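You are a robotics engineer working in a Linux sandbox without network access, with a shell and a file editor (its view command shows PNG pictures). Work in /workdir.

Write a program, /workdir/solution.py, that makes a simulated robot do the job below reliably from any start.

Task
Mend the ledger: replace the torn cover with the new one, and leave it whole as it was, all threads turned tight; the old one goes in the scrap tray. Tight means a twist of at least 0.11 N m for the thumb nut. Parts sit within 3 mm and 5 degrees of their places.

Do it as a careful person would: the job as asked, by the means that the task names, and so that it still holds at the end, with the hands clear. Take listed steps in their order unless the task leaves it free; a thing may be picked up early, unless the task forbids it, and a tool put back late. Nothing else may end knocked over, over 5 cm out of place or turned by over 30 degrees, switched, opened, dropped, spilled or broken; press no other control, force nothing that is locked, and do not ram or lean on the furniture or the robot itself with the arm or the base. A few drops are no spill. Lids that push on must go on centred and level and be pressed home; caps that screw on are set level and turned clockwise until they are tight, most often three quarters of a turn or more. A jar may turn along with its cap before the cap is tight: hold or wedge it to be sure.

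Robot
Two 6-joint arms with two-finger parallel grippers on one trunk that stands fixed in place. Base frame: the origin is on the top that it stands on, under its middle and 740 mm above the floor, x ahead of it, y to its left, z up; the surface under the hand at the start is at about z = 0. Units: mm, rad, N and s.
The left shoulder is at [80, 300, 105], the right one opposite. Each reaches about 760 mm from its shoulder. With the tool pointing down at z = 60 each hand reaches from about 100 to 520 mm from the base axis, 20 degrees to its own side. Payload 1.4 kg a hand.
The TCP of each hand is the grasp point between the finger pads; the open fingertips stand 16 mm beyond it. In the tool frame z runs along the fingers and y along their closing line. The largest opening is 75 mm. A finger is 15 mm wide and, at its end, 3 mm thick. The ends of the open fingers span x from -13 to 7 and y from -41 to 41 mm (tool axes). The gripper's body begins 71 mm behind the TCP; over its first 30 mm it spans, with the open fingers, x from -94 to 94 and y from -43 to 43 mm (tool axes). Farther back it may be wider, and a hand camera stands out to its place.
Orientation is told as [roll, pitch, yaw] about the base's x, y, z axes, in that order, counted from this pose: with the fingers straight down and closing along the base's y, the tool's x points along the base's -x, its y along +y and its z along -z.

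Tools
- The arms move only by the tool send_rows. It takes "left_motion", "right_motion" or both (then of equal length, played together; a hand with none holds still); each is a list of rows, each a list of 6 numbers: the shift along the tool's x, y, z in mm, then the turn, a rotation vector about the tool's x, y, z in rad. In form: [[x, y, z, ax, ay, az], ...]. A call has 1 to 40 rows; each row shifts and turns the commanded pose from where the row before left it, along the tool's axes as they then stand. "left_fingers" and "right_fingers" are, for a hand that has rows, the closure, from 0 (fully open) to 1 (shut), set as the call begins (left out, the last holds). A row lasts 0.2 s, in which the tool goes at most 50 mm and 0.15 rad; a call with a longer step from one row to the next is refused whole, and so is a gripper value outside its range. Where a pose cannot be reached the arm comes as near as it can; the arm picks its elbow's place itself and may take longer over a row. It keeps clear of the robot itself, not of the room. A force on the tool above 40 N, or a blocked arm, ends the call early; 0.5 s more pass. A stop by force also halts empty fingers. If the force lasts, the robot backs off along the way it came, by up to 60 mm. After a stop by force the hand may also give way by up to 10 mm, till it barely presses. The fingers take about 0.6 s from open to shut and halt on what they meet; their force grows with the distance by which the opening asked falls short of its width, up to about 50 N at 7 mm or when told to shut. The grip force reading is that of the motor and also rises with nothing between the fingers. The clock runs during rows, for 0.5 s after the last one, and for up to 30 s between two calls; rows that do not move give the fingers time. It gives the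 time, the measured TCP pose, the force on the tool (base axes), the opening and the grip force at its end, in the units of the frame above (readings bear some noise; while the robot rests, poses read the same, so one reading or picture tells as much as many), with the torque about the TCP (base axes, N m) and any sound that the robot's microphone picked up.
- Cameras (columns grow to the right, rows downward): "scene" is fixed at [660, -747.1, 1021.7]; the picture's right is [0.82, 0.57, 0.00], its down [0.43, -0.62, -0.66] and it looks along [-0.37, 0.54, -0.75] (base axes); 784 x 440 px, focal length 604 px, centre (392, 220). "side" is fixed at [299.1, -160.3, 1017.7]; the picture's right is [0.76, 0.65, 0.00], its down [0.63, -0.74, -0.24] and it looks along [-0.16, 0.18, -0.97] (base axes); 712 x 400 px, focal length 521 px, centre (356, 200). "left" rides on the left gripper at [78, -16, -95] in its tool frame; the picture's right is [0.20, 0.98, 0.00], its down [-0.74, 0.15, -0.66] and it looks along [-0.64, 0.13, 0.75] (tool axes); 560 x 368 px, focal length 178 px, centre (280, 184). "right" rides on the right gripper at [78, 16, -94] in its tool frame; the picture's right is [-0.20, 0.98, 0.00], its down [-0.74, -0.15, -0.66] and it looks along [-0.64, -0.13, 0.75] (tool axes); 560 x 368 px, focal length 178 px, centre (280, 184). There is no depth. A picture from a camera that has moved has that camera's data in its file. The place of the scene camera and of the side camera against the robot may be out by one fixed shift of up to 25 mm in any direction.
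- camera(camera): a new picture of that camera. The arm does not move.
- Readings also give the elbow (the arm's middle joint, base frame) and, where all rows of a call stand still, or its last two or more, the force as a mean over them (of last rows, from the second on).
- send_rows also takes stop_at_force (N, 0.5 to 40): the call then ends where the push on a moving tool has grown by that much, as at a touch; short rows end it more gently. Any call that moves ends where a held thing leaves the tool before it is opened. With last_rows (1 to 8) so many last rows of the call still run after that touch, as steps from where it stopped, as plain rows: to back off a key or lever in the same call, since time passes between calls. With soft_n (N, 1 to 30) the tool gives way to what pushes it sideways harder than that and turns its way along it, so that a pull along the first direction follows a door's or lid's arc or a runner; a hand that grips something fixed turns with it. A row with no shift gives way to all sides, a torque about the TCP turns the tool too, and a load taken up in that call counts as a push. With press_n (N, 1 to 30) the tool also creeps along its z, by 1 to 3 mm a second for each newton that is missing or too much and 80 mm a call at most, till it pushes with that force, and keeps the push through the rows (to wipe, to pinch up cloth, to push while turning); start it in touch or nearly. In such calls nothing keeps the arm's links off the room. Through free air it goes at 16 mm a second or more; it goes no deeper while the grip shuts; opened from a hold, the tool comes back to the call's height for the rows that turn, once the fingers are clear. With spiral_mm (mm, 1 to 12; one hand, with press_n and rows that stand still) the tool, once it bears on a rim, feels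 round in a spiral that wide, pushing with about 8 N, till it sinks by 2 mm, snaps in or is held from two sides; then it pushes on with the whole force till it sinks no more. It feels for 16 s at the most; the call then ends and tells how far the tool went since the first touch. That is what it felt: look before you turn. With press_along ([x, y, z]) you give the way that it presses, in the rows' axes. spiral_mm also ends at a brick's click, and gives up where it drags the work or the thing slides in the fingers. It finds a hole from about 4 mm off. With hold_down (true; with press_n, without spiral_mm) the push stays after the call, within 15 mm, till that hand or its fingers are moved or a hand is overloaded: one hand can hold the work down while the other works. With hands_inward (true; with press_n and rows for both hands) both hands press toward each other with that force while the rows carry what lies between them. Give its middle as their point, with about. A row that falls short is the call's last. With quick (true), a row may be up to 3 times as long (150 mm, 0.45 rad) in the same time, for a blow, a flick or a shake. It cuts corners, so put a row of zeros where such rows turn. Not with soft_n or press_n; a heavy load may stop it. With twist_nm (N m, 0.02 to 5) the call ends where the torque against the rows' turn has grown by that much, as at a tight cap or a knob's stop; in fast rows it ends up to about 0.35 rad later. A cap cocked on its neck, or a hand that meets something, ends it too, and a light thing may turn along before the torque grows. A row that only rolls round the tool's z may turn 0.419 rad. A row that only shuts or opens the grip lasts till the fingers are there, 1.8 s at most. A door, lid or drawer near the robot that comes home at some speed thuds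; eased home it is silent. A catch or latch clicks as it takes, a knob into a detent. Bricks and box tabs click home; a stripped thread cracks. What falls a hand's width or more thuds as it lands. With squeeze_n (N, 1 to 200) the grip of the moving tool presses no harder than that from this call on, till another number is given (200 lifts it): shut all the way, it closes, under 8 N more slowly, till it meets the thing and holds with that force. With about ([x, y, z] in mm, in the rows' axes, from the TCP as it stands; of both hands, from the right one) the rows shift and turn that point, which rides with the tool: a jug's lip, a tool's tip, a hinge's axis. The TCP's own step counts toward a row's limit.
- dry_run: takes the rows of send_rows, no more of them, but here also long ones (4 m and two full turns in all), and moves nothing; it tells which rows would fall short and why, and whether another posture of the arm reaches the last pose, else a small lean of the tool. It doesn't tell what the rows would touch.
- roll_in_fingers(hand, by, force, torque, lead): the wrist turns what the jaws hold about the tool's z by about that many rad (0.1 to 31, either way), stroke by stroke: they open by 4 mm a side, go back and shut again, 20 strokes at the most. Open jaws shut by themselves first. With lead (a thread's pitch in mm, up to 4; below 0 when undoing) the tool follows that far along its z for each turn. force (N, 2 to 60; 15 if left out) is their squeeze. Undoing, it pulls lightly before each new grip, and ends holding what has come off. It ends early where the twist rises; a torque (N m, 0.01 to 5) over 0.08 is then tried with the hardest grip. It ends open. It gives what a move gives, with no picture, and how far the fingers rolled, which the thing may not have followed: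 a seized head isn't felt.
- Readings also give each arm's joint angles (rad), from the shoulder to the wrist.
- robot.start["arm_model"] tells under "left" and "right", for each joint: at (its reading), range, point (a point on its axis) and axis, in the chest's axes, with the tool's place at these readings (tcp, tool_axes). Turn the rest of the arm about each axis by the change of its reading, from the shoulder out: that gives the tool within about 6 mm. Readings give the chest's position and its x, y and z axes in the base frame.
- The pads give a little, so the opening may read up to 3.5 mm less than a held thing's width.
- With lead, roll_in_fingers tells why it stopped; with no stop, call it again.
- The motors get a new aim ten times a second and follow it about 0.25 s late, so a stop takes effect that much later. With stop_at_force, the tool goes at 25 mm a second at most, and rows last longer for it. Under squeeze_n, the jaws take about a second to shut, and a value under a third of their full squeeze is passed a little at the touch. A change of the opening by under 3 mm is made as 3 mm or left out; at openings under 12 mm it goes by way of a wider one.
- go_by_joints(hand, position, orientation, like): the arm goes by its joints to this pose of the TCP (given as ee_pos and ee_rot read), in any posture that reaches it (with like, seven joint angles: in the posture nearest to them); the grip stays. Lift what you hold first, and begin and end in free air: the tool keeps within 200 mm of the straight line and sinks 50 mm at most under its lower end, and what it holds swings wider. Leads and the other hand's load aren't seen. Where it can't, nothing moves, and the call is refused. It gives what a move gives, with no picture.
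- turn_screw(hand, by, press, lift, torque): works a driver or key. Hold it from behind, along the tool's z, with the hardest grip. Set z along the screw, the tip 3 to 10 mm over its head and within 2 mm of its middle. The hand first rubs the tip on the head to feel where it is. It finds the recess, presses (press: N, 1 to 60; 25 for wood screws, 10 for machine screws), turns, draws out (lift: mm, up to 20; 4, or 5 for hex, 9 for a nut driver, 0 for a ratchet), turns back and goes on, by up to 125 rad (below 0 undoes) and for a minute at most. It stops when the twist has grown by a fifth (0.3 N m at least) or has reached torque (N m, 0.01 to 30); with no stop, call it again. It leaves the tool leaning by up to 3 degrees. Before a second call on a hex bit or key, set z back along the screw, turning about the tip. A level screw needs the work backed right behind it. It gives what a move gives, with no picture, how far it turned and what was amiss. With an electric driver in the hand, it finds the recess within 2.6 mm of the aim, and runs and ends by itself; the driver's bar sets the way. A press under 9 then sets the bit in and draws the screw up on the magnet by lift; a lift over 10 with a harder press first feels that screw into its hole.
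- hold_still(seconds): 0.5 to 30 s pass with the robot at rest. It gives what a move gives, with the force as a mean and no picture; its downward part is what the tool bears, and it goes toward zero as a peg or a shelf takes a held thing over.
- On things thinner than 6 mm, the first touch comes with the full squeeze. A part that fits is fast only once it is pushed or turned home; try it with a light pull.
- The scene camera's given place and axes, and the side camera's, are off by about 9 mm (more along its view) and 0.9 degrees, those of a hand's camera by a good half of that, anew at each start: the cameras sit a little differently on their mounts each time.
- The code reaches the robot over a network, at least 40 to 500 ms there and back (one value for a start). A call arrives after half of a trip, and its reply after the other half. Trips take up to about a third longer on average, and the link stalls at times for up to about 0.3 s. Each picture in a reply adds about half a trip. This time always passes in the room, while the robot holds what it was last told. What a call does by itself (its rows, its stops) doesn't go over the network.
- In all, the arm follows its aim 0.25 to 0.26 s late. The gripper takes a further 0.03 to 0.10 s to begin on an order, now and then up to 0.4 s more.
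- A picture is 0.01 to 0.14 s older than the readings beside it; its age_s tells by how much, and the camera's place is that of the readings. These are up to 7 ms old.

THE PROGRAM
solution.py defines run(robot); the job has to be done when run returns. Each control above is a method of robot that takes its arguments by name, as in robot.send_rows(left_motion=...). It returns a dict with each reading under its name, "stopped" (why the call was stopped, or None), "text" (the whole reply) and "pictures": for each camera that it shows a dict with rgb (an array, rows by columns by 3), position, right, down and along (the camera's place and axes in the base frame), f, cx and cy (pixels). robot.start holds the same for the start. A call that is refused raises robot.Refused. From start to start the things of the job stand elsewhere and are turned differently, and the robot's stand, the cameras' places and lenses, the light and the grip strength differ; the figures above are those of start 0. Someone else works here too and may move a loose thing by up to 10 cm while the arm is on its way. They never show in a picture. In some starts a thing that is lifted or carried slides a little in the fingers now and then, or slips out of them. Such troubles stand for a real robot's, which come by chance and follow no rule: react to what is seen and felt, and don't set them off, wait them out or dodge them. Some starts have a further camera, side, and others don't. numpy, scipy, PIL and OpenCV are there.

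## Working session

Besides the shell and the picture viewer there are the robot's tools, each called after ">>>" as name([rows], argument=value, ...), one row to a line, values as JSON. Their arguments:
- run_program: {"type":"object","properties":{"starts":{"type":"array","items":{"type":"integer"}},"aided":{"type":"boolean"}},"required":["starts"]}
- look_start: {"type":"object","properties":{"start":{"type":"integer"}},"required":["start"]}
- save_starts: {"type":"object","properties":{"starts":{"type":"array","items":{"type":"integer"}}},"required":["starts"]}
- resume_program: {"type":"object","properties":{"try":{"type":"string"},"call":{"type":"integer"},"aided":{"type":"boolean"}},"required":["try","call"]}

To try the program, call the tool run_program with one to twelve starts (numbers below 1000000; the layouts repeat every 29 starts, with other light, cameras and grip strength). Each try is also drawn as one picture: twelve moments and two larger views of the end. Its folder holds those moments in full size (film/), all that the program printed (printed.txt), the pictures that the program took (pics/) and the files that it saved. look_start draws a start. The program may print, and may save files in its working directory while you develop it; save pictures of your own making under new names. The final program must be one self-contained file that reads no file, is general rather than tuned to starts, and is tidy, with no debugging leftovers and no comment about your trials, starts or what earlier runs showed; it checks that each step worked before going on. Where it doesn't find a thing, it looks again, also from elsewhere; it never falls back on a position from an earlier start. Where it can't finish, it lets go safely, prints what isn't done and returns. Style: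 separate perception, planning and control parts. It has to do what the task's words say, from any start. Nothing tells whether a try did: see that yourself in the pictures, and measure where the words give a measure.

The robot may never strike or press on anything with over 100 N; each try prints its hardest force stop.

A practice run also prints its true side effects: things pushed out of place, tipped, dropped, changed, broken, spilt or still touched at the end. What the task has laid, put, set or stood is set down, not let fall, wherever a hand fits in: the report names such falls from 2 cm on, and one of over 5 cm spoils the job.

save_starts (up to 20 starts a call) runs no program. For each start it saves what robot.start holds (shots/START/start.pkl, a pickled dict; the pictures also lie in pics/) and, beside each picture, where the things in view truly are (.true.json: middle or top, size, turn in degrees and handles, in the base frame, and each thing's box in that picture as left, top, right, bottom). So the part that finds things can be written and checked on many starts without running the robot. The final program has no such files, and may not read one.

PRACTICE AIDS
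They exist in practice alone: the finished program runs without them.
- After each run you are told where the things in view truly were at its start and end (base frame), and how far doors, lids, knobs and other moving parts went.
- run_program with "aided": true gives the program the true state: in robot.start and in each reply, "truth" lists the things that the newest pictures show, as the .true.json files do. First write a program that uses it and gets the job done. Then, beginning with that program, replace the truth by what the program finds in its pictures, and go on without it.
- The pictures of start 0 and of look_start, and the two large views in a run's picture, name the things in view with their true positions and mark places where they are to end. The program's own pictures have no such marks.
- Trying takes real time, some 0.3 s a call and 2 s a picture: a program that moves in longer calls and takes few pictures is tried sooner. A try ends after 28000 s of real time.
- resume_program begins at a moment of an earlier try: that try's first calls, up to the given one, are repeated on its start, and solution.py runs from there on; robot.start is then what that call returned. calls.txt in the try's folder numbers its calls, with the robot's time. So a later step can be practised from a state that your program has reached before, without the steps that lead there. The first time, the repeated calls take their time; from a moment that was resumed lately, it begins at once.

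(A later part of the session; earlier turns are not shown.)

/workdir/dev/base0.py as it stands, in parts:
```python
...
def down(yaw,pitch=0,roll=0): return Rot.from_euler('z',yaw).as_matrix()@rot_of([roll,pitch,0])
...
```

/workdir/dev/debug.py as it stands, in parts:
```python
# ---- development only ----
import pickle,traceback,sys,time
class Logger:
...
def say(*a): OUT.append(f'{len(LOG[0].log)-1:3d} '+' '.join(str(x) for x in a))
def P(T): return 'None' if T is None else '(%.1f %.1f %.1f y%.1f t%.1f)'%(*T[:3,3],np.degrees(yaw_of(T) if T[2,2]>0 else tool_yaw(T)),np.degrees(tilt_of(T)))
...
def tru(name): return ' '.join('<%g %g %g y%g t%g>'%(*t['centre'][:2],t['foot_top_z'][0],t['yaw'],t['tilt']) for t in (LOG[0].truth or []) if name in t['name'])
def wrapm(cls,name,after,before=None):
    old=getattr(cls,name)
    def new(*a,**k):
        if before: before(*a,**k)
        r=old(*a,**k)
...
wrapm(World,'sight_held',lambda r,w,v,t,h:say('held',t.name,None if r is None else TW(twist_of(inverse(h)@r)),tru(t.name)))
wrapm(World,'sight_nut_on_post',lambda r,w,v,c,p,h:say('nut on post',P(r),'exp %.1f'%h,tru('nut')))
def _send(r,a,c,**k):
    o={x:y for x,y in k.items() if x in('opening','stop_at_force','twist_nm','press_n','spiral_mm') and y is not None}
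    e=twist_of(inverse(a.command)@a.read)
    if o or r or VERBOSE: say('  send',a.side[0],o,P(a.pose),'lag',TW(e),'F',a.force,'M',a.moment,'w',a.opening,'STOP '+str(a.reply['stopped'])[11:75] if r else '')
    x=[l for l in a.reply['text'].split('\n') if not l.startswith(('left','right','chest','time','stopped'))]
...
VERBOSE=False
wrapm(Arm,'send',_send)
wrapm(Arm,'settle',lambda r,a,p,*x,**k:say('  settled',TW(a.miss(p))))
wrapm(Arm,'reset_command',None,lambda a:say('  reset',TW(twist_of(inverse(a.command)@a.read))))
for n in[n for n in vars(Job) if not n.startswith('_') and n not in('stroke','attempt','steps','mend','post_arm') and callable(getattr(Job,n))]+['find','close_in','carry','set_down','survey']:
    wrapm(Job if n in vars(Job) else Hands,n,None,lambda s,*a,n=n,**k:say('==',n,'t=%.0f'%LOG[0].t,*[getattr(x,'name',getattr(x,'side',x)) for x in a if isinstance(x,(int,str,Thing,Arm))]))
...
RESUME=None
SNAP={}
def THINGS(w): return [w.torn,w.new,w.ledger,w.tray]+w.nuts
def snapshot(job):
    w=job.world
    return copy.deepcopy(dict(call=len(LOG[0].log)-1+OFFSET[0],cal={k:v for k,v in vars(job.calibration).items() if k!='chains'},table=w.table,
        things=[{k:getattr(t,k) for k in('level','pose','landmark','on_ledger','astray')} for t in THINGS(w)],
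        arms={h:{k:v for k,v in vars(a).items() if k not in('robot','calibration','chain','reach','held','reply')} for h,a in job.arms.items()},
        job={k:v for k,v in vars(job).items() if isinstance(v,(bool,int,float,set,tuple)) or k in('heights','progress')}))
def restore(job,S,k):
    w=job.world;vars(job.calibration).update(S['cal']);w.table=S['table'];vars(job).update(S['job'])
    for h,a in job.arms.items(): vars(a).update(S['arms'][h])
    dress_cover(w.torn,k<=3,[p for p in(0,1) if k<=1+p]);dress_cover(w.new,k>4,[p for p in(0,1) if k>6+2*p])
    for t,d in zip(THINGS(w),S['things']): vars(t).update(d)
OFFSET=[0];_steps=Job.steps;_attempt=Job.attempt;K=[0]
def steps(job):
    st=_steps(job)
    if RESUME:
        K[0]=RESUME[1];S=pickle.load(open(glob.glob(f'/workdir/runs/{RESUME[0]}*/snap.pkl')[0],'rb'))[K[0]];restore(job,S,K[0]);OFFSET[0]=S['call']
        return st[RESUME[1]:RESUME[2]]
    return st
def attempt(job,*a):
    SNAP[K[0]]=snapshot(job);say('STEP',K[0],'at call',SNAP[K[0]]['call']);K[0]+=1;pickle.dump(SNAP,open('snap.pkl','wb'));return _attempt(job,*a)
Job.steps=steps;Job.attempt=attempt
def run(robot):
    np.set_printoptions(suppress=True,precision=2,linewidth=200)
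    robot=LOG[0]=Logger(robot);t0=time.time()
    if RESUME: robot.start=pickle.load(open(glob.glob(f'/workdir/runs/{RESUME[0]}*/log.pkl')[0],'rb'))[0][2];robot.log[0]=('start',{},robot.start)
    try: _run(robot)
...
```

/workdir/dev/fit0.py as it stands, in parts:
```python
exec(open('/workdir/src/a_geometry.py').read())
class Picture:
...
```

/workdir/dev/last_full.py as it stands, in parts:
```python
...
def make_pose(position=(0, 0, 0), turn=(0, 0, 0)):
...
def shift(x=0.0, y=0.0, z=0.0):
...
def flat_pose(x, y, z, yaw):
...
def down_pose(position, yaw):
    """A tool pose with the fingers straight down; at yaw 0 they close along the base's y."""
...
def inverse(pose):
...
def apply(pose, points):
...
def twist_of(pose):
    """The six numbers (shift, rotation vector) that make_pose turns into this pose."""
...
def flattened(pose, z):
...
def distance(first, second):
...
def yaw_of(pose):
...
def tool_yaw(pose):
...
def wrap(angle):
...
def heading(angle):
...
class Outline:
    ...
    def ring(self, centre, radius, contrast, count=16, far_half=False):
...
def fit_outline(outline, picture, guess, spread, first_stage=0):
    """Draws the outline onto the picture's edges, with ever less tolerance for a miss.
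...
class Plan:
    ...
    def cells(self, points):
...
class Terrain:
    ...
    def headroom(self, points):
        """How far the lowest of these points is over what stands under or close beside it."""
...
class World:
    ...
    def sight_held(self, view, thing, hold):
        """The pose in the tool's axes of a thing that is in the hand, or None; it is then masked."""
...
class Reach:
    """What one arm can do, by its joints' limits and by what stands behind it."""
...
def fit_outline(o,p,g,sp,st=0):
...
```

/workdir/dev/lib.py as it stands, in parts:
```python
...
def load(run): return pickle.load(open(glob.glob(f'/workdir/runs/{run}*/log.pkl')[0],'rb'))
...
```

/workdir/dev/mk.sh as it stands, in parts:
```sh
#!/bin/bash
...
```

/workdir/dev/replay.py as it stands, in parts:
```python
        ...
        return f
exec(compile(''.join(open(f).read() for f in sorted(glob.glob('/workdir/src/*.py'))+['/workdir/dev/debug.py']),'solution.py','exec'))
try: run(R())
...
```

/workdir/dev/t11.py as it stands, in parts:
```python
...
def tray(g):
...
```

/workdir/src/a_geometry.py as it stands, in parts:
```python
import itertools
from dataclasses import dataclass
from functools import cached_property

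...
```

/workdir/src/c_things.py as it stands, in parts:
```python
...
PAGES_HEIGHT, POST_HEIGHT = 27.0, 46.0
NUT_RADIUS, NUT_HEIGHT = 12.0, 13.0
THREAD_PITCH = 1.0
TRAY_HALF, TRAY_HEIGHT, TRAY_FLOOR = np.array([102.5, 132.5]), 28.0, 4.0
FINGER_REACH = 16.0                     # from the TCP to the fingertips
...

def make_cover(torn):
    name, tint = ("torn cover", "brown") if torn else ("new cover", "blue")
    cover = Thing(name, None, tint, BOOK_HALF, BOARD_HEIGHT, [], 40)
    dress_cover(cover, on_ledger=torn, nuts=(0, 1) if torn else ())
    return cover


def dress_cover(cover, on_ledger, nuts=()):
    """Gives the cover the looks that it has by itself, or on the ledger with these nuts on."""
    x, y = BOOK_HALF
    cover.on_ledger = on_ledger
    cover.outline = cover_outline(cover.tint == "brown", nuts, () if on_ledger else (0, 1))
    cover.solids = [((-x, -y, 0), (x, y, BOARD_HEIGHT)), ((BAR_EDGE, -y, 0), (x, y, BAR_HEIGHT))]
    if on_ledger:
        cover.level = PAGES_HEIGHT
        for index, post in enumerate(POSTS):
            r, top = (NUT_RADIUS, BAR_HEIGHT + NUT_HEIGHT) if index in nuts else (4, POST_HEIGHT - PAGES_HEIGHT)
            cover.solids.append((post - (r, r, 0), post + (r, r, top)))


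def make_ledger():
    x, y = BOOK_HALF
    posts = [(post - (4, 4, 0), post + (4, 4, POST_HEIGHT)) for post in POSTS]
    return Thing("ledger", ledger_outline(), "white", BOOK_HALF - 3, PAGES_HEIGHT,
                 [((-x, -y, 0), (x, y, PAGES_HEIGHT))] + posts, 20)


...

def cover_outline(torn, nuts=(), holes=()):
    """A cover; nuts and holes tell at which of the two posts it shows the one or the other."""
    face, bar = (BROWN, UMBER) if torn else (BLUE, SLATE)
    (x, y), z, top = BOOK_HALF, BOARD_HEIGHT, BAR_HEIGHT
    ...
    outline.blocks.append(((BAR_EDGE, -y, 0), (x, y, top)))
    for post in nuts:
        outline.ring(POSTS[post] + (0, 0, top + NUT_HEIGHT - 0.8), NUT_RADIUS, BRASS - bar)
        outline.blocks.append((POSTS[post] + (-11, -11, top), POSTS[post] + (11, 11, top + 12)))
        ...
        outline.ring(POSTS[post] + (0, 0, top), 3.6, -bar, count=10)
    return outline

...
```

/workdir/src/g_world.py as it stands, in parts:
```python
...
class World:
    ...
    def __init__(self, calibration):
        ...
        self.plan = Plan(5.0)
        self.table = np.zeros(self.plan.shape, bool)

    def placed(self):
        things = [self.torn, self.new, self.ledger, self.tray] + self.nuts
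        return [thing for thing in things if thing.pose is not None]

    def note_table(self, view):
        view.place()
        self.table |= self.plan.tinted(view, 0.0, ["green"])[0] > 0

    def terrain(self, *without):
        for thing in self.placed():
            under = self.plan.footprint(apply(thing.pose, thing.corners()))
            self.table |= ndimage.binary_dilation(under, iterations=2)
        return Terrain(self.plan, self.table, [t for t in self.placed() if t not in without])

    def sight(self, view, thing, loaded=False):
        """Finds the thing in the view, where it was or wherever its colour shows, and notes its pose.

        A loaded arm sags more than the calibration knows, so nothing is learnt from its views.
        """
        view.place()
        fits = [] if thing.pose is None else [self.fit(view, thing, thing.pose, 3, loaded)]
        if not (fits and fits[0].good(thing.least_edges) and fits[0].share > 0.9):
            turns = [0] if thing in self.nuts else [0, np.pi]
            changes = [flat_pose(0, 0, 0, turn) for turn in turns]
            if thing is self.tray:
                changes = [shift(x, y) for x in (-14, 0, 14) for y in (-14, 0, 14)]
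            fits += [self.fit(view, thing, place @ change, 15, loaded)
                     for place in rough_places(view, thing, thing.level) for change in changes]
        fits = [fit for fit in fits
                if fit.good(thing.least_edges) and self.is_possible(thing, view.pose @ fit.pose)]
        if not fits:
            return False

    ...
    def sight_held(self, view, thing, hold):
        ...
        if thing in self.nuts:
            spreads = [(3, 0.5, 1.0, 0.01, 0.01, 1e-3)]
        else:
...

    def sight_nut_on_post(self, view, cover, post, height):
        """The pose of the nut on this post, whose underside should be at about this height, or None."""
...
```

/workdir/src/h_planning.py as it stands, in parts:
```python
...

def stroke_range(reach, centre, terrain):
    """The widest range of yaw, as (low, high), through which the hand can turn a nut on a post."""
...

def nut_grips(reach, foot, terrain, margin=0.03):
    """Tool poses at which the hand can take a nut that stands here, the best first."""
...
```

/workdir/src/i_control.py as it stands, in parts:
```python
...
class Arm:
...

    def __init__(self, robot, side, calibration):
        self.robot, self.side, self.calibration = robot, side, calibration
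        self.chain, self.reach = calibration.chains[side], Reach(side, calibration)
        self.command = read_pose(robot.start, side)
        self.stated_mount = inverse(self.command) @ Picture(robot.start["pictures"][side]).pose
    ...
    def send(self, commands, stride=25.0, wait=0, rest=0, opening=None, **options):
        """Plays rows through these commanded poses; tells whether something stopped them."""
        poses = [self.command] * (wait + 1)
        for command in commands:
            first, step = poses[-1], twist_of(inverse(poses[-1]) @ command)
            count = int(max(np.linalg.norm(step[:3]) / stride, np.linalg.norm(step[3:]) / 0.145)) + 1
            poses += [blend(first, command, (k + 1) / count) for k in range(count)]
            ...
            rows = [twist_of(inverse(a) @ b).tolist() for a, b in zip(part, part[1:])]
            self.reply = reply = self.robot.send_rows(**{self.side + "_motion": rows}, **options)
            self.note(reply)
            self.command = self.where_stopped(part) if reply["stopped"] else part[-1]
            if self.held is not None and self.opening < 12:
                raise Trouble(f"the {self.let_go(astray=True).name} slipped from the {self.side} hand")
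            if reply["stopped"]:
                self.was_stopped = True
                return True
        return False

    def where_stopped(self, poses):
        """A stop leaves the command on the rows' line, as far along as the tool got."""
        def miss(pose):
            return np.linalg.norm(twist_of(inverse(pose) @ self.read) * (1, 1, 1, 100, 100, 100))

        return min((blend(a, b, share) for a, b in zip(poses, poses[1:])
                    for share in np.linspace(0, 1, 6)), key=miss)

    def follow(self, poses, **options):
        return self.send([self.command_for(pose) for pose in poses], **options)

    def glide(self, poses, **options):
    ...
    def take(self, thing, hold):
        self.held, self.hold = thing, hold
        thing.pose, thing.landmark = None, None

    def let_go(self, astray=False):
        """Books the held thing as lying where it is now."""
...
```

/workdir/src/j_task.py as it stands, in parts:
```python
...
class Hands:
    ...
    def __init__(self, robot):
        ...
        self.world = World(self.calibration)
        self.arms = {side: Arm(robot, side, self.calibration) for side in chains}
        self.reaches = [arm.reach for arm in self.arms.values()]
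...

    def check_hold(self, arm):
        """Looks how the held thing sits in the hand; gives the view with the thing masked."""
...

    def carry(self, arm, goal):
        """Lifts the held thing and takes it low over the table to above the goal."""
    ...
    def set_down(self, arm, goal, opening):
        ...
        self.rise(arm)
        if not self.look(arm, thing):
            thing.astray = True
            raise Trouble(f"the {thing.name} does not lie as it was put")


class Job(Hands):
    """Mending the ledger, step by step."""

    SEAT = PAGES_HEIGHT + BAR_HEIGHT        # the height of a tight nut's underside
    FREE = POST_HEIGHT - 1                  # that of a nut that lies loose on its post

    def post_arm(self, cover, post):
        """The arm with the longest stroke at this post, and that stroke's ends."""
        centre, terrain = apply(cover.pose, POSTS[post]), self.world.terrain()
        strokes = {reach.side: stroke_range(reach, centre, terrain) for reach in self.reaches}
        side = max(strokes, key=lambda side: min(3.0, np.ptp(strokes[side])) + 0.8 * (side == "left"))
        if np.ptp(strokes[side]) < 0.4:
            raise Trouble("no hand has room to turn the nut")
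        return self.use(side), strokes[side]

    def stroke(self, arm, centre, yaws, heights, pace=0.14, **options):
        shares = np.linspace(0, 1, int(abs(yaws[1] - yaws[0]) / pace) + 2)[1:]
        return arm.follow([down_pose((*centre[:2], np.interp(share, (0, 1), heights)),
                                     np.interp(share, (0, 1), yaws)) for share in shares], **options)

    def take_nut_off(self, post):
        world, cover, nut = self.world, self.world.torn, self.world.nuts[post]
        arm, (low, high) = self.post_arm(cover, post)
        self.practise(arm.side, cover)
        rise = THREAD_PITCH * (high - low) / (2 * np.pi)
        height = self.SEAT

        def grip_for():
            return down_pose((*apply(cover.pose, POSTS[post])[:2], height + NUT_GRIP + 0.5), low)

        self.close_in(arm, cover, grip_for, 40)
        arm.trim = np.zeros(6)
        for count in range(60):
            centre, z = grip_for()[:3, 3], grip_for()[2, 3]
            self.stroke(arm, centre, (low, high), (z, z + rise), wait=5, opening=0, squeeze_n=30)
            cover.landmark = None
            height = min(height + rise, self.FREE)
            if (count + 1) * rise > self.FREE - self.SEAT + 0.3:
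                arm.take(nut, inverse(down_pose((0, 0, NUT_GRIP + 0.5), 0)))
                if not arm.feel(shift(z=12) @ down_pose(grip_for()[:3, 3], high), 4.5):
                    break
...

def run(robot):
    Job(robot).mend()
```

```bash
cd /workdir && cp -r src dev/src_old1 && python3 - <<'E'
import re
def sub(f,a,b,n=1):
    s=open(f).read();assert s.count(a)>=1,(f,a);open(f,'w').write(s.replace(a,b) if n==0 else s.replace(a,b,n))
c='src/c_things.py'
sub(c,'''THREAD_PITCH = 1.0
''','''NUT_SEAT = PAGES_HEIGHT + BAR_HEIGHT    # the height of a tight nut's underside
NUT_FREE = POST_HEIGHT - 1              # that of a nut at the top of its thread
THREAD_LEAD = 1 / (2 * np.pi)           # mm a rad
''')
s=open(c).read()
a=s.index('def make_cover(torn):');b=s.index('def make_ledger():')
s=s[:a]+'''def make_cover(torn):
    name, tint = ("torn cover", "brown") if torn else ("new cover", "blue")
    cover = Thing(name, None, tint, BOOK_HALF, BOARD_HEIGHT, [], 40)
    dress_cover(cover)
    return cover


def dress_cover(cover, nut_heights=None):
    """Gives the cover the looks that it has by itself, or on the posts with nuts at these heights."""
    x, y = BOOK_HALF
    cover.on_ledger = nut_heights is not None
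    cover.outline = cover_outline(cover.tint == "brown")
    cover.solids = [((-x, -y, 0), (x, y, BOARD_HEIGHT)), ((BAR_EDGE, -y, 0), (x, y, BAR_HEIGHT))]
    for index, post in enumerate(POSTS):
        if not cover.on_ledger:
            cover.outline.ring(post + (0, 0, BAR_HEIGHT), HOLE_RADIUS, -SLATE, count=10)
        elif nut_heights[index] is None:
            cover.solids.append((post - (4, 4, 0), post + (4, 4, POST_HEIGHT - PAGES_HEIGHT)))
        else:
            r, top = NUT_RADIUS, nut_heights[index] + NUT_HEIGHT - PAGES_HEIGHT
            cover.solids.append((post - (r, r, 0), post + (r, r, top)))
            cover.outline.ring(post + (0, 0, top - 0.8), r, BRASS - (UMBER + SLATE) / 2)
            cover.outline.blocks.append((post - (r - 1, r - 1, 0), post + (r - 1, r - 1, top - 1)))


'''+s[b:]
s=s.replace('''def cover_outline(torn, nuts=(), holes=()):
    """A cover; nuts and holes tell at which of the two posts it shows the one or the other."""
''','''def cover_outline(torn):
    """A cover's gilt border, its label, its rim and its bar."""
''')
a=s.index('    for post in nuts:\n        outline.ring(POSTS[post]');b=s.index('    return outline',a)
s=s[:a]+s[b:]
s=s.replace("NUT_RADIUS, NUT_HEIGHT = 12.0, 13.0","HOLE_RADIUS = 3.6\nNUT_RADIUS, NUT_HEIGHT = 12.0, 13.0")
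open(c,'w').write(s)

g='src/g_world.py'
sub(g,'''        self.table = np.zeros(self.plan.shape, bool)

''','''        self.table = np.zeros(self.plan.shape, bool)
        self.nut_heights = [NUT_SEAT, NUT_SEAT]     # at each post; None while it has no nut
        self.note_on_ledger(self.torn)

    @property
    def cover(self):
        """The cover that sits on the posts."""
        return self.new if self.new.on_ledger else self.torn

    def post_place(self, post):
        return apply(self.ledger.pose, POSTS[post])

    def is_scrapped(self):
        """Whether the torn cover lies flat within the tray's walls."""
        if self.torn.pose is None or self.torn.astray or self.torn.level != TRAY_FLOOR:
            return False
        corners = apply(inverse(self.tray.pose) @ self.torn.pose, self.torn.corners())
        return bool((np.abs(corners[:, :2]) < TRAY_HALF + 3).all())

    def note_on_ledger(self, cover):
        dress_cover(cover, self.nut_heights)
        cover.level, cover.astray = PAGES_HEIGHT, False

    def note_nut(self, post, height):
        self.nut_heights[post] = height
        self.note_on_ledger(self.cover)

    def note_fall(self, thing):
        """Books a thing that left the hand as lying on whatever is under it."""
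        heights = self.terrain(thing).heights[self.plan.cells(apply(thing.pose, thing.underside()))]
        thing.level = min(float(np.median(heights)), NUT_SEAT)
        thing.pose = flattened(thing.pose, thing.level)

''')
s=open(g).read()
a=s.index('    def sight_nut_on_post')
s=s[:a]+'''    def sight_nut_on_post(self, view, post):
        """The height of the underside of the nut on this post, or None if none is seen there."""
        fits = [fit_outline(nut_outline(), view,
                            inverse(view.pose) @ shift(*self.post_place(post)[:2], height),
                            (0.5, 0.5, 4, 0.004, 0.004, 1e-3), 1) for height in (NUT_SEAT, NUT_FREE)]
        fit = max(fits, key=lambda fit: fit.merit)
        return (view.pose @ fit.pose)[2, 3] if fit.share > 0.7 and fit.matched > 7 else None
'''
s=s.replace("spreads = [(3, 0.5, 1.0, 0.01, 0.01, 1e-3)]","spreads = [(3, 0.5, 1.5, 0.01, 0.01, 1e-3), (5, 1, 5, 0.02, 0.15, 1e-3)]")
open(g,'w').write(s)

h='src/h_planning.py'
s=open(h).read()
a=s.index('def stroke_range');b=s.index('def nut_grips')
s=s[:a]+'''def cover_rest(reach, cover, hold, start, terrain):
    """A place on bare table for a held cover, near and roomy; or None."""
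    spots = sorted(free_spots(cover, terrain), key=lambda spot: distance(spot[1], start) - 4 * spot[0])
    for _, spot in spots:
        if (reach.ease(spot @ inverse(hold)) > 0.05
                and carry_path(reach, cover, hold, start, spot, terrain) is not None):
            return spot
    return None


@dataclass
class Sweep:
    """The yaws between which a hand can turn a nut, and the yaw with the best view of the cover."""
    side: str
    low: float
    high: float
    view: float


def plan_sweep(reaches, cover, post, terrain):
    """The sweep of the hand that has the most room at this post, or None."""
    centre, points = apply(cover.pose, POSTS[post]), hand_points(40)
    body = points[points[:, 2] < -50]

    def free_yaws(reach):
        def is_free(yaw):
            low, high = (down_pose((*centre[:2], z), yaw) for z in (55, HOVER))
            return reach.ease(low, high) > 0.04 and terrain.headroom(apply(low, body)) > 0

        yaws = reach.bearing(centre) + np.linspace(-2.0, 2.0, 41)
        runs = [list(run) for free, run in itertools.groupby(yaws, is_free) if free]
        return max(runs, key=len, default=[])

    choices = {reach.side: free_yaws(reach) for reach in reaches}
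    side = max(choices, key=lambda side: min(30, len(choices[side])) * (1.35 if side == "left" else 1))
    yaws = choices[side]
    if len(yaws) < 5:
        return None
    view = max(yaws, key=lambda yaw: heading(yaw) @ (centre - cover.pose[:3, 3]))
    return Sweep(side, yaws[0], yaws[-1], view)


def nut_rest(reach, taker, nut, hold, start, terrain, keep_from):
    """A place on bare table for a held nut: near, roomy, in the taker's reach and away from a point."""
    places = terrain.plan.places[::2, ::2].reshape(-1, 2)
    room = terrain.room[::2, ::2].ravel()
    away = np.linalg.norm(places - start[:2, 3], axis=1)
    merit = 4 * np.minimum(room, 60) - away + np.minimum(np.linalg.norm(places - keep_from, axis=1), 380)
    for index in np.argsort(-merit):
        foot = np.r_[places[index], 0]
        if room[index] >= 28 and nut_grips(taker, foot, terrain, 0.1):
            for tool in nut_grips(reach, foot, terrain, 0.1)[:1]:
                goal = flattened(tool @ hold, 0)
                if carry_path(reach, nut, hold, start, goal, terrain) is not None:
                    return goal
    return None


'''+s[b:]
open(h,'w').write(s)

i='src/i_control.py'
sub(i,'''        poses = [self.command] * (wait + 1)
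''','''        poses, pace = [self.command] * (wait + 1), 0.36 if options.get("quick") else 0.145
''')
sub(i,"np.linalg.norm(step[3:]) / 0.145))","np.linalg.norm(step[3:]) / pace))")
sub(i,'''            self.reply = reply = self.robot.send_rows(**{self.side + "_motion": rows}, **options)
            self.note(reply)
            self.command = self.where_stopped(part) if reply["stopped"] else part[-1]
            if self.held is not None and self.opening < 12:
                raise Trouble(f"the {self.let_go(astray=True).name} slipped from the {self.side} hand")
            if reply["stopped"]:
                self.was_stopped = True
                return True
        return False

    def where_stopped(self, poses):
        """A stop leaves the command on the rows' line, as far along as the tool got."""
        def miss(pose):
            return np.linalg.norm(twist_of(inverse(pose) @ self.read) * (1, 1, 1, 100, 100, 100))

''','''            try:
                reply = self.robot.send_rows(**{self.side + "_motion": rows}, **options)
            except self.robot.Refused as refusal:
                raise Trouble(f"a move of the {self.side} arm was refused: {refusal}") from None
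            self.note(reply)
            self.command = self.where_stopped(part, reply["stopped"]) if reply["stopped"] else part[-1]
            self.was_stopped |= bool(reply["stopped"])
            if self.held is not None and self.opening < 12:
                raise Trouble(f"the {self.let_go(astray=True).name} slipped from the {self.side} hand")
            if reply["stopped"]:
                return True
        return False

    def where_stopped(self, poses, reason):
        """A stop leaves the command at the tool, or on the rows' line as far as the tool got."""
        def miss(pose):
            return np.linalg.norm(twist_of(inverse(pose) @ self.read) * (1, 1, 1, 100, 100, 100))

        if "line" not in reason:
            return self.read.copy()
''')
open(i,'a').write('''

class NutTurner:
    """One hand that turns the nut on one post, stroke by stroke, and keeps count of its height."""

    OPENING, SQUEEZE = 40, 35
    TWIST = 0.17                # N m: the least that is taken as proof of a tight nut

    def __init__(self, arm, world, post, sweep):
        self.arm, self.world, self.post, self.sweep = arm, world, post, sweep
        self.most_strokes = int(2 * (NUT_FREE - NUT_SEAT) / THREAD_LEAD / (sweep.high - sweep.low))

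    @property
    def height(self):
        height = self.world.nut_heights[self.post]
        return NUT_FREE if height is None else height

    @property
    def yaw(self):
        middle = (self.sweep.low + self.sweep.high) / 2
        return middle + wrap(tool_yaw(self.arm.pose) - middle)

    def grip(self, yaw, lift=0.0):
        """The tool's pose with the nut between the fingers."""
        offset = self.arm.hold[:3, 3] if self.arm.held else (0, 0, NUT_GRIP + 0.5)
        underside = (*self.world.post_place(self.post)[:2], self.height + lift)
        return down_pose(underside, yaw) @ make_pose(np.negative(offset))

    def yaws_to(self, yaw, pace):
        return np.linspace(self.yaw, yaw, int(abs(yaw - self.yaw) / pace) + 2)[1:]

    def check_centred(self):
        if np.linalg.norm(self.arm.miss(self.grip(self.yaw))[:2]) > 7:
            raise Trouble("the hand was pushed off the nut's middle")

    def swing(self, yaw):
        """Opens the fingers and takes them round the nut to this yaw."""
        self.arm.glide([self.grip(step) for step in self.yaws_to(yaw, 0.34)], quick=True,
                       wait=3 if self.arm.opening < 35 else 0, opening=self.OPENING)
        self.check_centred()

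    def look(self):
        """Finds the ledger anew, for it creeps; gives the nut's height as seen, which corrects the count."""
        if abs(self.yaw - self.sweep.view) > 0.3 or self.arm.opening < 35:
            self.swing(self.sweep.view)
        view = self.arm.view()
        if not self.world.sight(view, self.world.cover):
            raise Trouble("the ledger is not where it was")
        seen = self.world.sight_nut_on_post(view, self.post)
        if seen is not None and abs(seen - self.height) > 2:
            self.world.note_nut(self.post, float(np.clip(seen, NUT_SEAT, NUT_FREE)))
        return seen

    def turn(self, yaw, press=0.0, **options):
        """Grips the nut and turns it toward this yaw; tells whether a rising twist ended that."""
        first = self.yaw
        poses = [self.grip(step, (step - first) * THREAD_LEAD - press) for step in self.yaws_to(yaw, 0.14)]
        was_stopped = self.arm.follow(poses, wait=5 if self.arm.opening > 30 else 0, rest=1,
                                      opening=0, squeeze_n=self.SQUEEZE, **options)
        self.world.cover.landmark = None
        if not 19 < self.arm.opening < 28:
            raise Trouble("the fingers lost the nut")
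        self.check_centred()
        height = self.height + (self.yaw - first) * THREAD_LEAD
        self.world.note_nut(self.post, float(np.clip(height, NUT_SEAT, NUT_FREE)))
        return was_stopped

    def comes_up(self):
        """Pulls lightly at the gripped nut; tells whether it came off its post."""
        arm, base, start = self.arm, self.arm.command, self.arm.pose[2, 3]
        for lift in range(5, 24, 3):
            arm.send([shift(z=lift) @ base], stride=2.5, rest=3)
            rise = arm.pose[2, 3] - start
            if arm.force[2] < (-3.5 if rise < 2.5 else -6):
                break
            if rise > 5:
                return True
        arm.send([base], stride=3)
        return False

    def undo(self):
        """Turns the nut off its thread, and ends with it lifted in the fingers."""
        for count in range(self.most_strokes):
            if count % 3 == 2:
                self.look()
            self.swing(self.sweep.low)
            guard = {"twist_nm": 0.15} if self.height > NUT_SEAT + 1 else {}
            is_stuck = self.turn(self.sweep.high, **guard)
            underside = np.clip(self.arm.pose[2, 3] - self.height, NUT_GRIP - 3, NUT_GRIP + 3)
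            if (is_stuck or self.height > NUT_FREE - 1) and self.comes_up():
                self.world.note_nut(self.post, None)
                self.arm.take(self.world.nuts[self.post], shift(z=underside) @ POINT_DOWN)
                return
        raise Trouble("the nut does not come off")

    def start_thread(self):
        """Sets the held nut on the post and gives it its first stroke; tells whether it took."""
        arm, high = self.arm, self.sweep.high
        arm.glide([self.grip(high, 6)], stride=4)
        arm.settle(self.grip(high, 3), 0.4, 8)
        arm.follow([self.grip(high, -3)], stride=1, rest=1)
        arm.trim = np.zeros(6)
        self.turn(self.sweep.low, press=3, twist_nm=0.15)
        arm.follow([self.grip(self.yaw)], stride=2)
        if self.comes_up():
            self.world.note_nut(self.post, None)
            return False
        arm.held = None
        return True

    def tighten(self):
        """Turns the nut down till it bears the twist; tells whether that is on its seat."""
        for count in range(self.most_strokes):
            if count % 3 == 2:
                self.look()
            self.swing(self.sweep.high)
            if self.turn(self.sweep.low + 0.1, twist_nm=0.15) and self.twist() > self.TWIST:
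                seen = self.look()
                return (self.height if seen is None else seen) < NUT_SEAT + 2
        raise Trouble("the nut does not get tight")

    def twist(self):
        """Turns on a little, which makes the fingers slip on a tight nut; gives the twist that it bears."""
        twists = []
        for _ in range(3):
            self.arm.send([self.arm.command @ flat_pose(0, 0, 0, 0.03)], rest=2)
            twists.append(self.arm.moment[2])
        return float(np.median(twists))
''')

j='src/j_task.py'
s=open(j).read()
a=s.index('class Job(Hands):')
s=s[:a]
s=s.replace('''        if not self.look(arm, thing):
            thing.astray = True
            raise Trouble(f"the {thing.name} does not lie as it was put")
''','''        if not self.look(arm, thing):
            thing.astray = True
            raise Trouble(f"the {thing.name} does not lie as it was put")

    def put_aside(self, arm, taker=None):
        """Sets the held thing down on bare table; a nut goes where the taker's hand can get it."""
        world, thing, start = self.world, arm.held, arm.pose @ arm.hold
        if thing in world.nuts:
            goal = nut_rest(arm.reach, (taker or arm).reach, thing, arm.hold, start, world.terrain(),
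                            world.new.pose[:2, 3])
        else:
            goal = cover_rest(arm.reach, thing, arm.hold, start, world.terrain())
        if goal is None:
            raise Trouble(f"there is no room for the {thing.name}")
        self.carry(arm, goal)
        self.set_down(arm, goal, 42)

    def clear_hands(self):
        """Leaves both hands empty, open and lifted; what one holds is first set down."""
        for arm in self.arms.values():
            if arm.held is not None:
                try:
                    self.put_aside(arm)
                except Trouble as trouble:
                    print(trouble)
            if arm.held is not None:
                arm.feel(shift(z=-(arm.pose @ arm.hold)[2, 3] - 4) @ arm.pose, 6)
                arm.let_go(astray=True)
            if not arm.is_parked:
                arm.open(max(42, arm.opening))
                self.rise(arm)
        for thing in self.world.placed():
            if thing.astray:
                self.world.note_fall(thing)
''')
s+='''class Job(Hands):
    """Mending the ledger. Each step starts from what is known now, so it can be tried again."""

    WIGGLE = ((0, 0, 0), (0, 5, 0), (0, -5, 0), (0, 0, 0), (4, 0, 0), (-4, 0, 0), (0, 0, 0),
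              (0, 0, 0.03), (0, 0, -0.03), (0, 0, 0))

    def __init__(self, robot):
        super().__init__(robot)
        self.tight, self.crossed = set(), set()     # posts
        self.is_checked = False

    def turner_at(self, post):
        sweep = plan_sweep(self.reaches, self.world.cover, post, self.world.terrain())
        if sweep is None:
            raise Trouble("no hand has room to turn the nut")
        if sweep.side not in self.practised:
            self.practise(sweep.side, self.world.cover)
            return self.turner_at(post)
        return NutTurner(self.use(sweep.side), self.world, post, sweep)

    def reach_round_nut(self, post):
        """Puts the open fingers round the nut on this post."""
        turner = self.turner_at(post)
        self.close_in(turner.arm, self.world.cover, lambda: turner.grip(turner.sweep.view), turner.OPENING)
        turner.arm.trim = np.zeros(6)
        if turner.look() is None and turner.height > NUT_FREE - 1.5:
            self.world.nuts[post].pose = shift(*self.world.post_place(post))
            self.world.nuts[post].astray = True
            self.world.note_nut(post, None)
            raise Trouble("the nut is not on its post")
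        return turner

    def take_nut_off(self, post):
        turner = self.reach_round_nut(post)
        turner.undo()
        self.crossed.discard(post)
        self.put_aside(turner.arm)

    def pick_nut(self, nut, arms):
        """Picks a loose nut up with the first of these arms that can; gives that arm."""
        for arm in arms:
            for grip in nut_grips(arm.reach, nut.pose[:3, 3], self.world.terrain(nut))[:1]:
                self.practise(arm.side, self.world.new)
                self.pick(self.use(arm.side), nut,
                          lambda: down_pose(nut.pose[:3, 3] + (0, 0, NUT_GRIP), tool_yaw(grip)), 42, 30)
                return arm
        raise Trouble("no hand can take the thumb nut")

    def fetch_fallen_nut(self, post):
        self.put_aside(self.pick_nut(self.world.nuts[post], self.arms.values()))

    def bring_cover(self, cover, goals):
        """Picks the cover up with a hand that can take it to one of the goals; gives that arm and move.

        If need be, the other hand first sets it down within this one's reach.
        """
        for _ in range(5):
            move = plan_cover_move(self.reaches, cover, goals, self.world.terrain(cover))
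            if move is None:
                raise Trouble(f"no hand can bring the {cover.name} to its place")
            if move.side not in self.practised:
                self.practise(move.side, cover)
                continue
            arm = self.use(move.side)
            self.pick(arm, cover, lambda: cover.pose @ move.grip, 46, 45)
            dress_cover(cover)
            if move.is_last:
                return arm, move
            self.carry(arm, move.goal)
            self.set_down(arm, move.goal, 40)
        raise Trouble(f"the {cover.name} gets no nearer to its place")

    def peek(self, arm, move, thing):
        """Carries the cover to beside its goal, and looks whether the thing there is still in place."""
        view = self.carry(arm, peek_pose(move.goal, move.grip))
        before = thing.pose
        if not self.world.sight(view, thing, loaded=True) or distance(before, thing.pose) > 20:
            raise Trouble(f"the {thing.name} is not where it was")

    def scrap_torn_cover(self):
        world = self.world

        def goals():
            return [world.tray.pose @ flat_pose(0, 0, TRAY_FLOOR, turn) @ shift(x=-4) for turn in (0, np.pi)]

        self.find(world.tray)
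        arm, move = self.bring_cover(world.torn, goals())
        self.peek(arm, move, world.tray)
        goal = min(goals(), key=lambda goal: abs(wrap(yaw_of(goal) - yaw_of(move.goal))))
        arm.glide([flattened(goal, TRAY_HEIGHT + CLEARANCE) @ inverse(arm.hold)], stride=12)
        self.set_down(arm, goal, 36)
        if not world.is_scrapped():
            raise Trouble("the torn cover does not lie in the tray")

    def fit_new_cover(self):
        world, cover = self.world, self.world.new
        self.find(world.ledger)
        arm, move = self.bring_cover(cover, [flattened(world.ledger.pose, PAGES_HEIGHT)])
        for _ in range(3):
            self.peek(arm, move, world.ledger)
            if self.seat_cover(arm):
                break
        else:
            raise Trouble("the new cover does not go onto the posts")
        arm.let_go().pose = flattened(world.ledger.pose, PAGES_HEIGHT)
        world.note_on_ledger(cover)
        arm.open(40)
        self.rise(arm)
        if not (self.look(arm, cover) or self.inspect(cover, cover.pose[:3, 3], [arm.side])):
            dress_cover(cover)
            cover.astray = True
            raise Trouble("the new cover does not lie flat on the pages")

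    def seat_cover(self, arm):
        """Lowers the held cover over the posts, wiggling it past their ledges; tells whether it is home."""
        def tool_at(z, x=0.0, y=0.0, turn=0.0):
            return (flattened(self.world.ledger.pose, z) @ flat_pose(BAR_MIDDLE + x, y, 0, turn)
                    @ shift(-BAR_MIDDLE) @ inverse(hold))

        hold = arm.hold
        arm.glide([tool_at(POST_HEIGHT + 10), tool_at(POST_HEIGHT + 6)], stride=8)
        self.check_hold(arm)
        hold = arm.hold
        arm.settle(tool_at(POST_HEIGHT + 3), 0.5, 8)
        arm.follow([tool_at(NUT_SEAT - 1)], stride=1.5, rest=1)
        for count in range(9):
            holes = apply(arm.pose @ arm.hold, POSTS)[:, 2]
            if holes.max() < PAGES_HEIGHT + 2.5:
                arm.follow([tool_at(PAGES_HEIGHT - 8)], stride=2, rest=1)
                return True
            if count >= 3 and holes.max() > POST_HEIGHT - 3:
                break
            arm.follow([tool_at(holes.mean() - 7, *step) for step in self.WIGGLE], stride=2.5, rest=1)
            self.check_hold(arm)
        return False

    def put_nut_on(self, post):
        world, turner = self.world, self.turner_at(post)
        arm, sweep = turner.arm, turner.sweep
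        picker = self.pick_nut(world.nuts[post], sorted(self.arms.values(), key=lambda other: other is not arm))
        if picker is not arm:
            return self.put_aside(picker, taker=arm)
        for _ in range(3):
            before = world.cover.pose
            view = self.carry(arm, inverse(down_pose((0, 0, 0), 0)) @ np.eye(4))
        raise Trouble("the nut does not take on its thread")
'''
open(j,'w').write(s)
E
```

```text
(no output)
```

```bash
cd /workdir && python3 - <<'E'
def sub(f,a,b,n=1):
    s=open(f).read();assert s.count(a)>=1,(f,a);open(f,'w').write(s.replace(a,b) if n==0 else s.replace(a,b,n))
j='src/j_task.py';i='src/i_control.py'
s=open(j).read()
a=s.index('        for _ in range(3):\n            before = world.cover.pose')
s=s[:a]+'''        for _ in range(3):
            view = self.carry(arm, flat_pose(*world.post_place(post)[:2], POST_HEIGHT + 16, sweep.view))
            self.confirm(view, world.new)
            if turner.start_thread():
                return self.tighten_nut(post, turner)
        raise Trouble("the nut does not take on its thread")

    def tighten_nut(self, post, turner=None):
        turner = turner or self.reach_round_nut(post)
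        is_seated = turner.tighten()
        (self.tight if is_seated else self.crossed).add(post)
        self.rise(turner.arm)
        if not is_seated:
            raise Trouble("the nut has jammed above its seat")

    def check_work(self):
        for thing in (self.world.tray, self.world.torn, self.world.new):
            self.find(thing)
        self.is_checked = self.world.is_scrapped()

    def next_step(self):
        """The step that is due, its arguments and the things that it relies on; None at the end."""
        world = self.world
        if not self.is_surveyed:
            return self.survey, (), []
        for post, nut in enumerate(world.nuts):
            if nut.astray:
                return self.fetch_fallen_nut, (post,), [nut]
        for post, height in enumerate(world.nut_heights):
            if height is not None and (world.torn.on_ledger or post in self.crossed):
                return self.take_nut_off, (post,), [world.cover]
        if not world.is_scrapped():
            return self.scrap_torn_cover, (), [world.torn]
        if not world.new.on_ledger:
            return self.fit_new_cover, (), [world.new]
        for post, height in enumerate(world.nut_heights):
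            if height is None:
                return self.put_nut_on, (post,), [world.new, world.nuts[post]]
            if post not in self.tight:
                return self.tighten_nut, (post,), [world.new]
        return None if self.is_checked else (self.check_work, (), [])

    def left_undone(self):
        world = self.world
        parts = (("the torn cover is not in the scrap tray", world.is_scrapped()),
                 ("the new cover is not on the ledger", world.new.on_ledger),
                 ("the thumb nuts are not both tight on the new cover", len(self.tight) == len(POSTS)))
        return [part for part, is_done in parts if not is_done]

    def mend(self):
        """Does step after step. After a trouble it clears the hands and finds the things anew."""
        failures, is_in_doubt = Counter(), False
        while max(failures.values(), default=0) < 7:
            name = "clear_hands"
            try:
                if is_in_doubt:
                    self.clear_hands()
                if self.next_step() is None:
                    break
                step, arguments, things = self.next_step()
                name = step.__name__, arguments
                for thing in things if is_in_doubt else []:
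                    self.find(thing)
                is_in_doubt = False
                step(*arguments)
            except Trouble as trouble:
                print(trouble)
                failures[name] += 1
                is_in_doubt = True

    def finish(self):
        try:
            self.clear_hands()
            for arm in self.arms.values():
                self.park(arm)
        except Trouble as trouble:
            print(trouble)
        undone = self.left_undone()
        print("Not done: " + "; ".join(undone) if undone else "The ledger is mended.")


def run(robot):
    job = Job(robot)
    try:
        job.mend()
    finally:
        job.finish()
'''
s=s.replace('''        if turner.look() is None and turner.height > NUT_FREE - 1.5:
            self.world.nuts[post].pose = shift(*self.world.post_place(post))
            self.world.nuts[post].astray = True
            self.world.note_nut(post, None)
            raise''','''        if turner.look() is None and not turner.arm.shut(turner.SQUEEZE):
            nut = self.world.nuts[post]
            nut.pose, nut.astray = shift(*self.world.post_place(post)), True
            self.world.note_nut(post, None)
            raise''')
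s=s.replace('''    def fetch_fallen_nut(self, post):
        self.put_aside(self.pick_nut(self.world.nuts[post], self.arms.values()))
''','''    def fetch_fallen_nut(self, post):
        """Takes a nut that has fallen to a good place on the table, unless it is back on its post."""
        world, nut = self.world, self.world.nuts[post]
        if np.linalg.norm(nut.pose[:2, 3] - world.post_place(post)[:2]) < 6:
            nut.pose, nut.astray = None, False
            world.note_nut(post, NUT_FREE)
        else:
            self.put_aside(self.pick_nut(nut, self.arms.values()))
''')
a=s.index('    def peek(self');b=s.index('    def scrap_torn_cover')
s=s[:a]+'''    def confirm(self, view, thing, loaded=False):
        """Finds the thing anew in a view from a laden hand; it has to be close to where it was."""
        before = thing.pose
        if not self.world.sight(view, thing, loaded) or distance(before, thing.pose) > 20:
            raise Trouble(f"the {thing.name} is not where it was")

'''+s[b:]
s=s.replace("self.peek(arm, move, world.tray)","self.confirm(self.carry(arm, peek_pose(move.goal, move.grip)), world.tray, loaded=True)")
s=s.replace("self.peek(arm, move, world.ledger)","self.confirm(self.carry(arm, peek_pose(move.goal, move.grip)), world.ledger, loaded=True)")
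a=s.index('    def check_hold(self, arm):');b=s.index('    def carry(self')
s=s[:a]+s[b:]
s=s.replace("self.check_hold(arm)","arm.check_hold()").replace("Arm(robot, side, self.calibration)","Arm(robot, side, self.world)")
open(j,'w').write(s)
sub(i,'''    def __init__(self, robot, side, calibration):
        self.robot, self.side, self.calibration = robot, side, calibration
        self.chain, self.reach = calibration.chains[side], Reach(side, calibration)
''','''    def __init__(self, robot, side, world):
        self.robot, self.side, self.world, self.calibration = robot, side, world, world.calibration
        self.chain, self.reach = self.calibration.chains[side], Reach(side, self.calibration)
''')
sub(i,'''        thing.pose, thing.landmark = None, None

''','''        thing.pose, thing.landmark, thing.astray = None, None, False

    def check_hold(self):
        """Looks how the held thing sits in the hand; gives the view with the thing masked."""
        view = self.view()
        seen = self.world.sight_held(view, self.held, self.hold)
        if seen is not None:
            self.hold = seen
        return view

''')
sub(i,'''        arm.glide([self.grip(high, 6)], stride=4)
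''','''        arm.glide([self.grip(step, 15) for step in self.yaws_to(high, 0.14)] + [self.grip(high, 7)], stride=4)
        arm.check_hold()
''')
sub(i,'''    def __init__(self, arm, world, post, sweep):
        self.arm, self.world, self.post, self.sweep = arm, world, post, sweep
''','''    def __init__(self, arm, post, sweep):
        self.arm, self.world, self.post, self.sweep = arm, arm.world, post, sweep
''')
sub(j,"NutTurner(self.use(sweep.side), self.world, post, sweep)","NutTurner(self.use(sweep.side), post, sweep)")
sub('src/a_geometry.py',"import itertools\n","import itertools\nfrom collections import Counter\n")

d='dev/debug.py'
s=open(d).read()
s=s.replace("wrapm(World,'sight_nut_on_post',lambda r,w,v,c,p,h:say('nut on post',P(r),'exp %.1f'%h,tru('nut')))","wrapm(World,'sight_nut_on_post',lambda r,w,v,p:say('nut on post',r and '%.1f'%r,'exp',w.nut_heights[p] and '%.1f'%w.nut_heights[p],tru('nut')))")
s=s.replace("    def new(*a,**k):\n        if before","    @functools.wraps(old)\n    def new(*a,**k):\n        if before").replace("import pickle,","import functools,pickle,")
s=s.replace("wrapm(Arm,'send',_send)","wrapm(Arm,'send',_send)\nwrapm(NutTurner,'comes_up',lambda r,t:say('comes_up',r,P(t.arm.pose),t.arm.force,tru('nut')))\nwrapm(NutTurner,'twist',lambda r,t:say('twist',r,'h %.2f'%t.height,tru('nut'),tru('ledger')))")
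s=s.replace("if o or r or VERBOSE:","if (o and not k.get('quick')) or r or VERBOSE or (k.get('rest')==3):")
s=s.replace("def _send(r,a,c,**k):","def _send(r,a,c,**k):\n    a.reply=LOG[0].log[-1][2]")
s=s.replace("n not in('stroke','attempt','steps','mend','post_arm')","n not in('next_step','mend','turner_at','confirm','left_undone')").replace("['find','close_in','carry','set_down','survey']","['find','close_in','carry','set_down','survey','put_aside','clear_hands']")
a=s.index('def snapshot');b=s.index('def run(robot)')
s=s[:a]+'''def snapshot(job):
    w=job.world
    return copy.deepcopy(dict(call=len(LOG[0].log)-1+OFFSET[0],cal={k:v for k,v in vars(job.calibration).items() if k!='chains'},table=w.table,heights=w.nut_heights,
        things=[{k:getattr(t,k) for k in('level','pose','landmark','on_ledger','astray')} for t in THINGS(w)],
        arms={h:{k:v for k,v in vars(a).items() if k not in('robot','calibration','chain','reach','held','reply','world')} for h,a in job.arms.items()},
        job={k:v for k,v in vars(job).items() if isinstance(v,(bool,int,float,set,tuple))}))
def restore(job,S):
    w=job.world;vars(job.calibration).update(S['cal']);w.table=S['table'];vars(job).update(S['job']);w.nut_heights=S.get('heights',[None,None])
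    for h,a in job.arms.items(): vars(a).update(S['arms'][h])
    for t,d in zip(THINGS(w),S['things']): vars(t).update(d)
    for c in(w.torn,w.new): dress_cover(c,w.nut_heights if c.on_ledger else None)
OFFSET=[0];_next=Job.next_step;K=[0];STOP=[None];HOOK=[None]
class Enough(BaseException): pass
def next_step(job):
    if RESUME and K[0]==0:
        S=pickle.load(open(glob.glob(f'/workdir/runs/{RESUME[0]}*/snap.pkl')[0],'rb'));S=[s for s in S.values() if s['call']==RESUME[1]][-1];restore(job,S);OFFSET[0]=S['call'];K[0]=1
        if HOOK[0]: HOOK[0](job)
    call=len(LOG[0].log)-1+OFFSET[0];st=_next(job)
    if call not in SNAP:
        SNAP[call]=snapshot(job);say('STEP',st and st[0].__name__,'at call',call);pickle.dump(SNAP,open('snap.pkl','wb'))
    if STOP[0] and st and STOP[0](job,st): return None
    return st
Job.next_step=next_step
'''+s[b:]
s=s.replace("if RESUME: robot.start=pickle","if RESUME: OFFSET[0]=RESUME[1];robot.start=pickle")
open(d,'w').write(s)
E
echo "RESUME=('013_start4',143)" > dev/res.py; dev/mk.sh dev/debug.py dev/res.py; python3 -m pyflakes solution.py 2>/dev/null | head; python3 -c "import ast;ast.parse(open('solution.py').read())"; cat dev/replay.py
```

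```text
"""Runs the present sources against the replies of a logged run (only valid while the calls agree)."""
import sys,pickle,glob,os
run,upto=sys.argv[1],int(sys.argv[2]);L=pickle.load(open(glob.glob(f'/workdir/runs/{run}*/log.pkl')[0],'rb'))
os.makedirs('/workdir/dev/rp',exist_ok=True);os.chdir('/workdir/dev/rp')
class End(BaseException): pass
class R:
    start=L[0][2];Refused=KeyError;i=0
    def __getattr__(s,n):
        def f(**k):
            s.i+=1
            if s.i>upto or s.i>=len(L) or L[s.i][0]!=n: raise End()
            return L[s.i][2]
        return f
exec(compile(''.join(open(f).read() for f in sorted(glob.glob('/workdir/src/*.py'))+['/workdir/dev/debug.py']),'solution.py','exec'))
try: run(R())
except End: pass
```

>>> resume_program(try="013_start4", call=143, aided=true)

```text
start 4: the program ran to its end; ended at 1240 s after 358 calls; force stops 0; side effects: none; picture: runs/016_start4/film.png
truly, at the start (base frame, mm): post-bound ledger middle [303.0, 22.0, 23.0], turned 96.0 degrees; new cover middle [288.0, -268.0, 6.0], turned -21.0 degrees; thumb nut middle [365.0, 99.0, 46.0], turned 96.0 degrees; thumb nut middle [226.0, 83.0, 46.0], turned 96.0 degrees; torn cover middle [303.0, 22.0, 33.0], turned 96.0 degrees; scrap top [255.0, 245.0, 4.0], turned 90.0 degrees; scrap tray middle [255.0, 245.0, 14.0], turned 90.0 degrees; pocket volume middle [255.0, -484.0, 62.0], turned 90.0 degrees; pocket volume middle [255.0, -538.0, 62.0], turned 90.0 degrees; sorting stand middle [255.0, -565.0, 19.0], turned 90.0 degrees; pocket volume middle [255.0, -592.0, 62.0], turned -90.0 degrees; pocket volume middle [255.0, -646.0, 62.0], turned 90.0 degrees
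truly, at the end (base frame, mm): post-bound ledger middle [303.0, 22.0, 23.0], turned 97.0 degrees; new cover middle [288.0, -268.0, 6.0], turned -21.0 degrees; thumb nut middle [429.0, 165.0, 7.0], turned 120.0 degrees; thumb nut middle [117.0, 77.0, 7.0], turned 62.0 degrees; torn cover middle [236.0, 202.0, 36.0], turned 91.0 degrees; scrap top [255.0, 245.0, 4.0], turned 90.0 degrees; pocket volume middle [255.0, -484.0, 62.0], turned 90.0 degrees; scrap tray middle [255.0, 245.0, 14.0], turned 90.0 degrees; pocket volume middle [255.0, -538.0, 62.0], turned 90.0 degrees; pocket volume middle [255.0, -592.0, 62.0], turned -90.0 degrees; sorting stand middle [255.0, -565.0, 19.0], turned 90.0 degrees; pocket volume middle [255.0, -646.0, 62.0], turned 90.0 degrees
the scrap tray is not where it was
there is no room for the torn cover
the torn cover is not where it was
the scrap tray is nowhere to be seen
the scrap tray is nowhere to be seen
the scrap tray is nowhere to be seen
the torn cover is not where it was
the scrap tray is nowhere to be seen
Not done: the torn cover is not in the scrap tray; the new cover is not on the ledger; the thumb nuts are not both tight on the new cover
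calls 359 sim 1240 real 385 troubles 8
```

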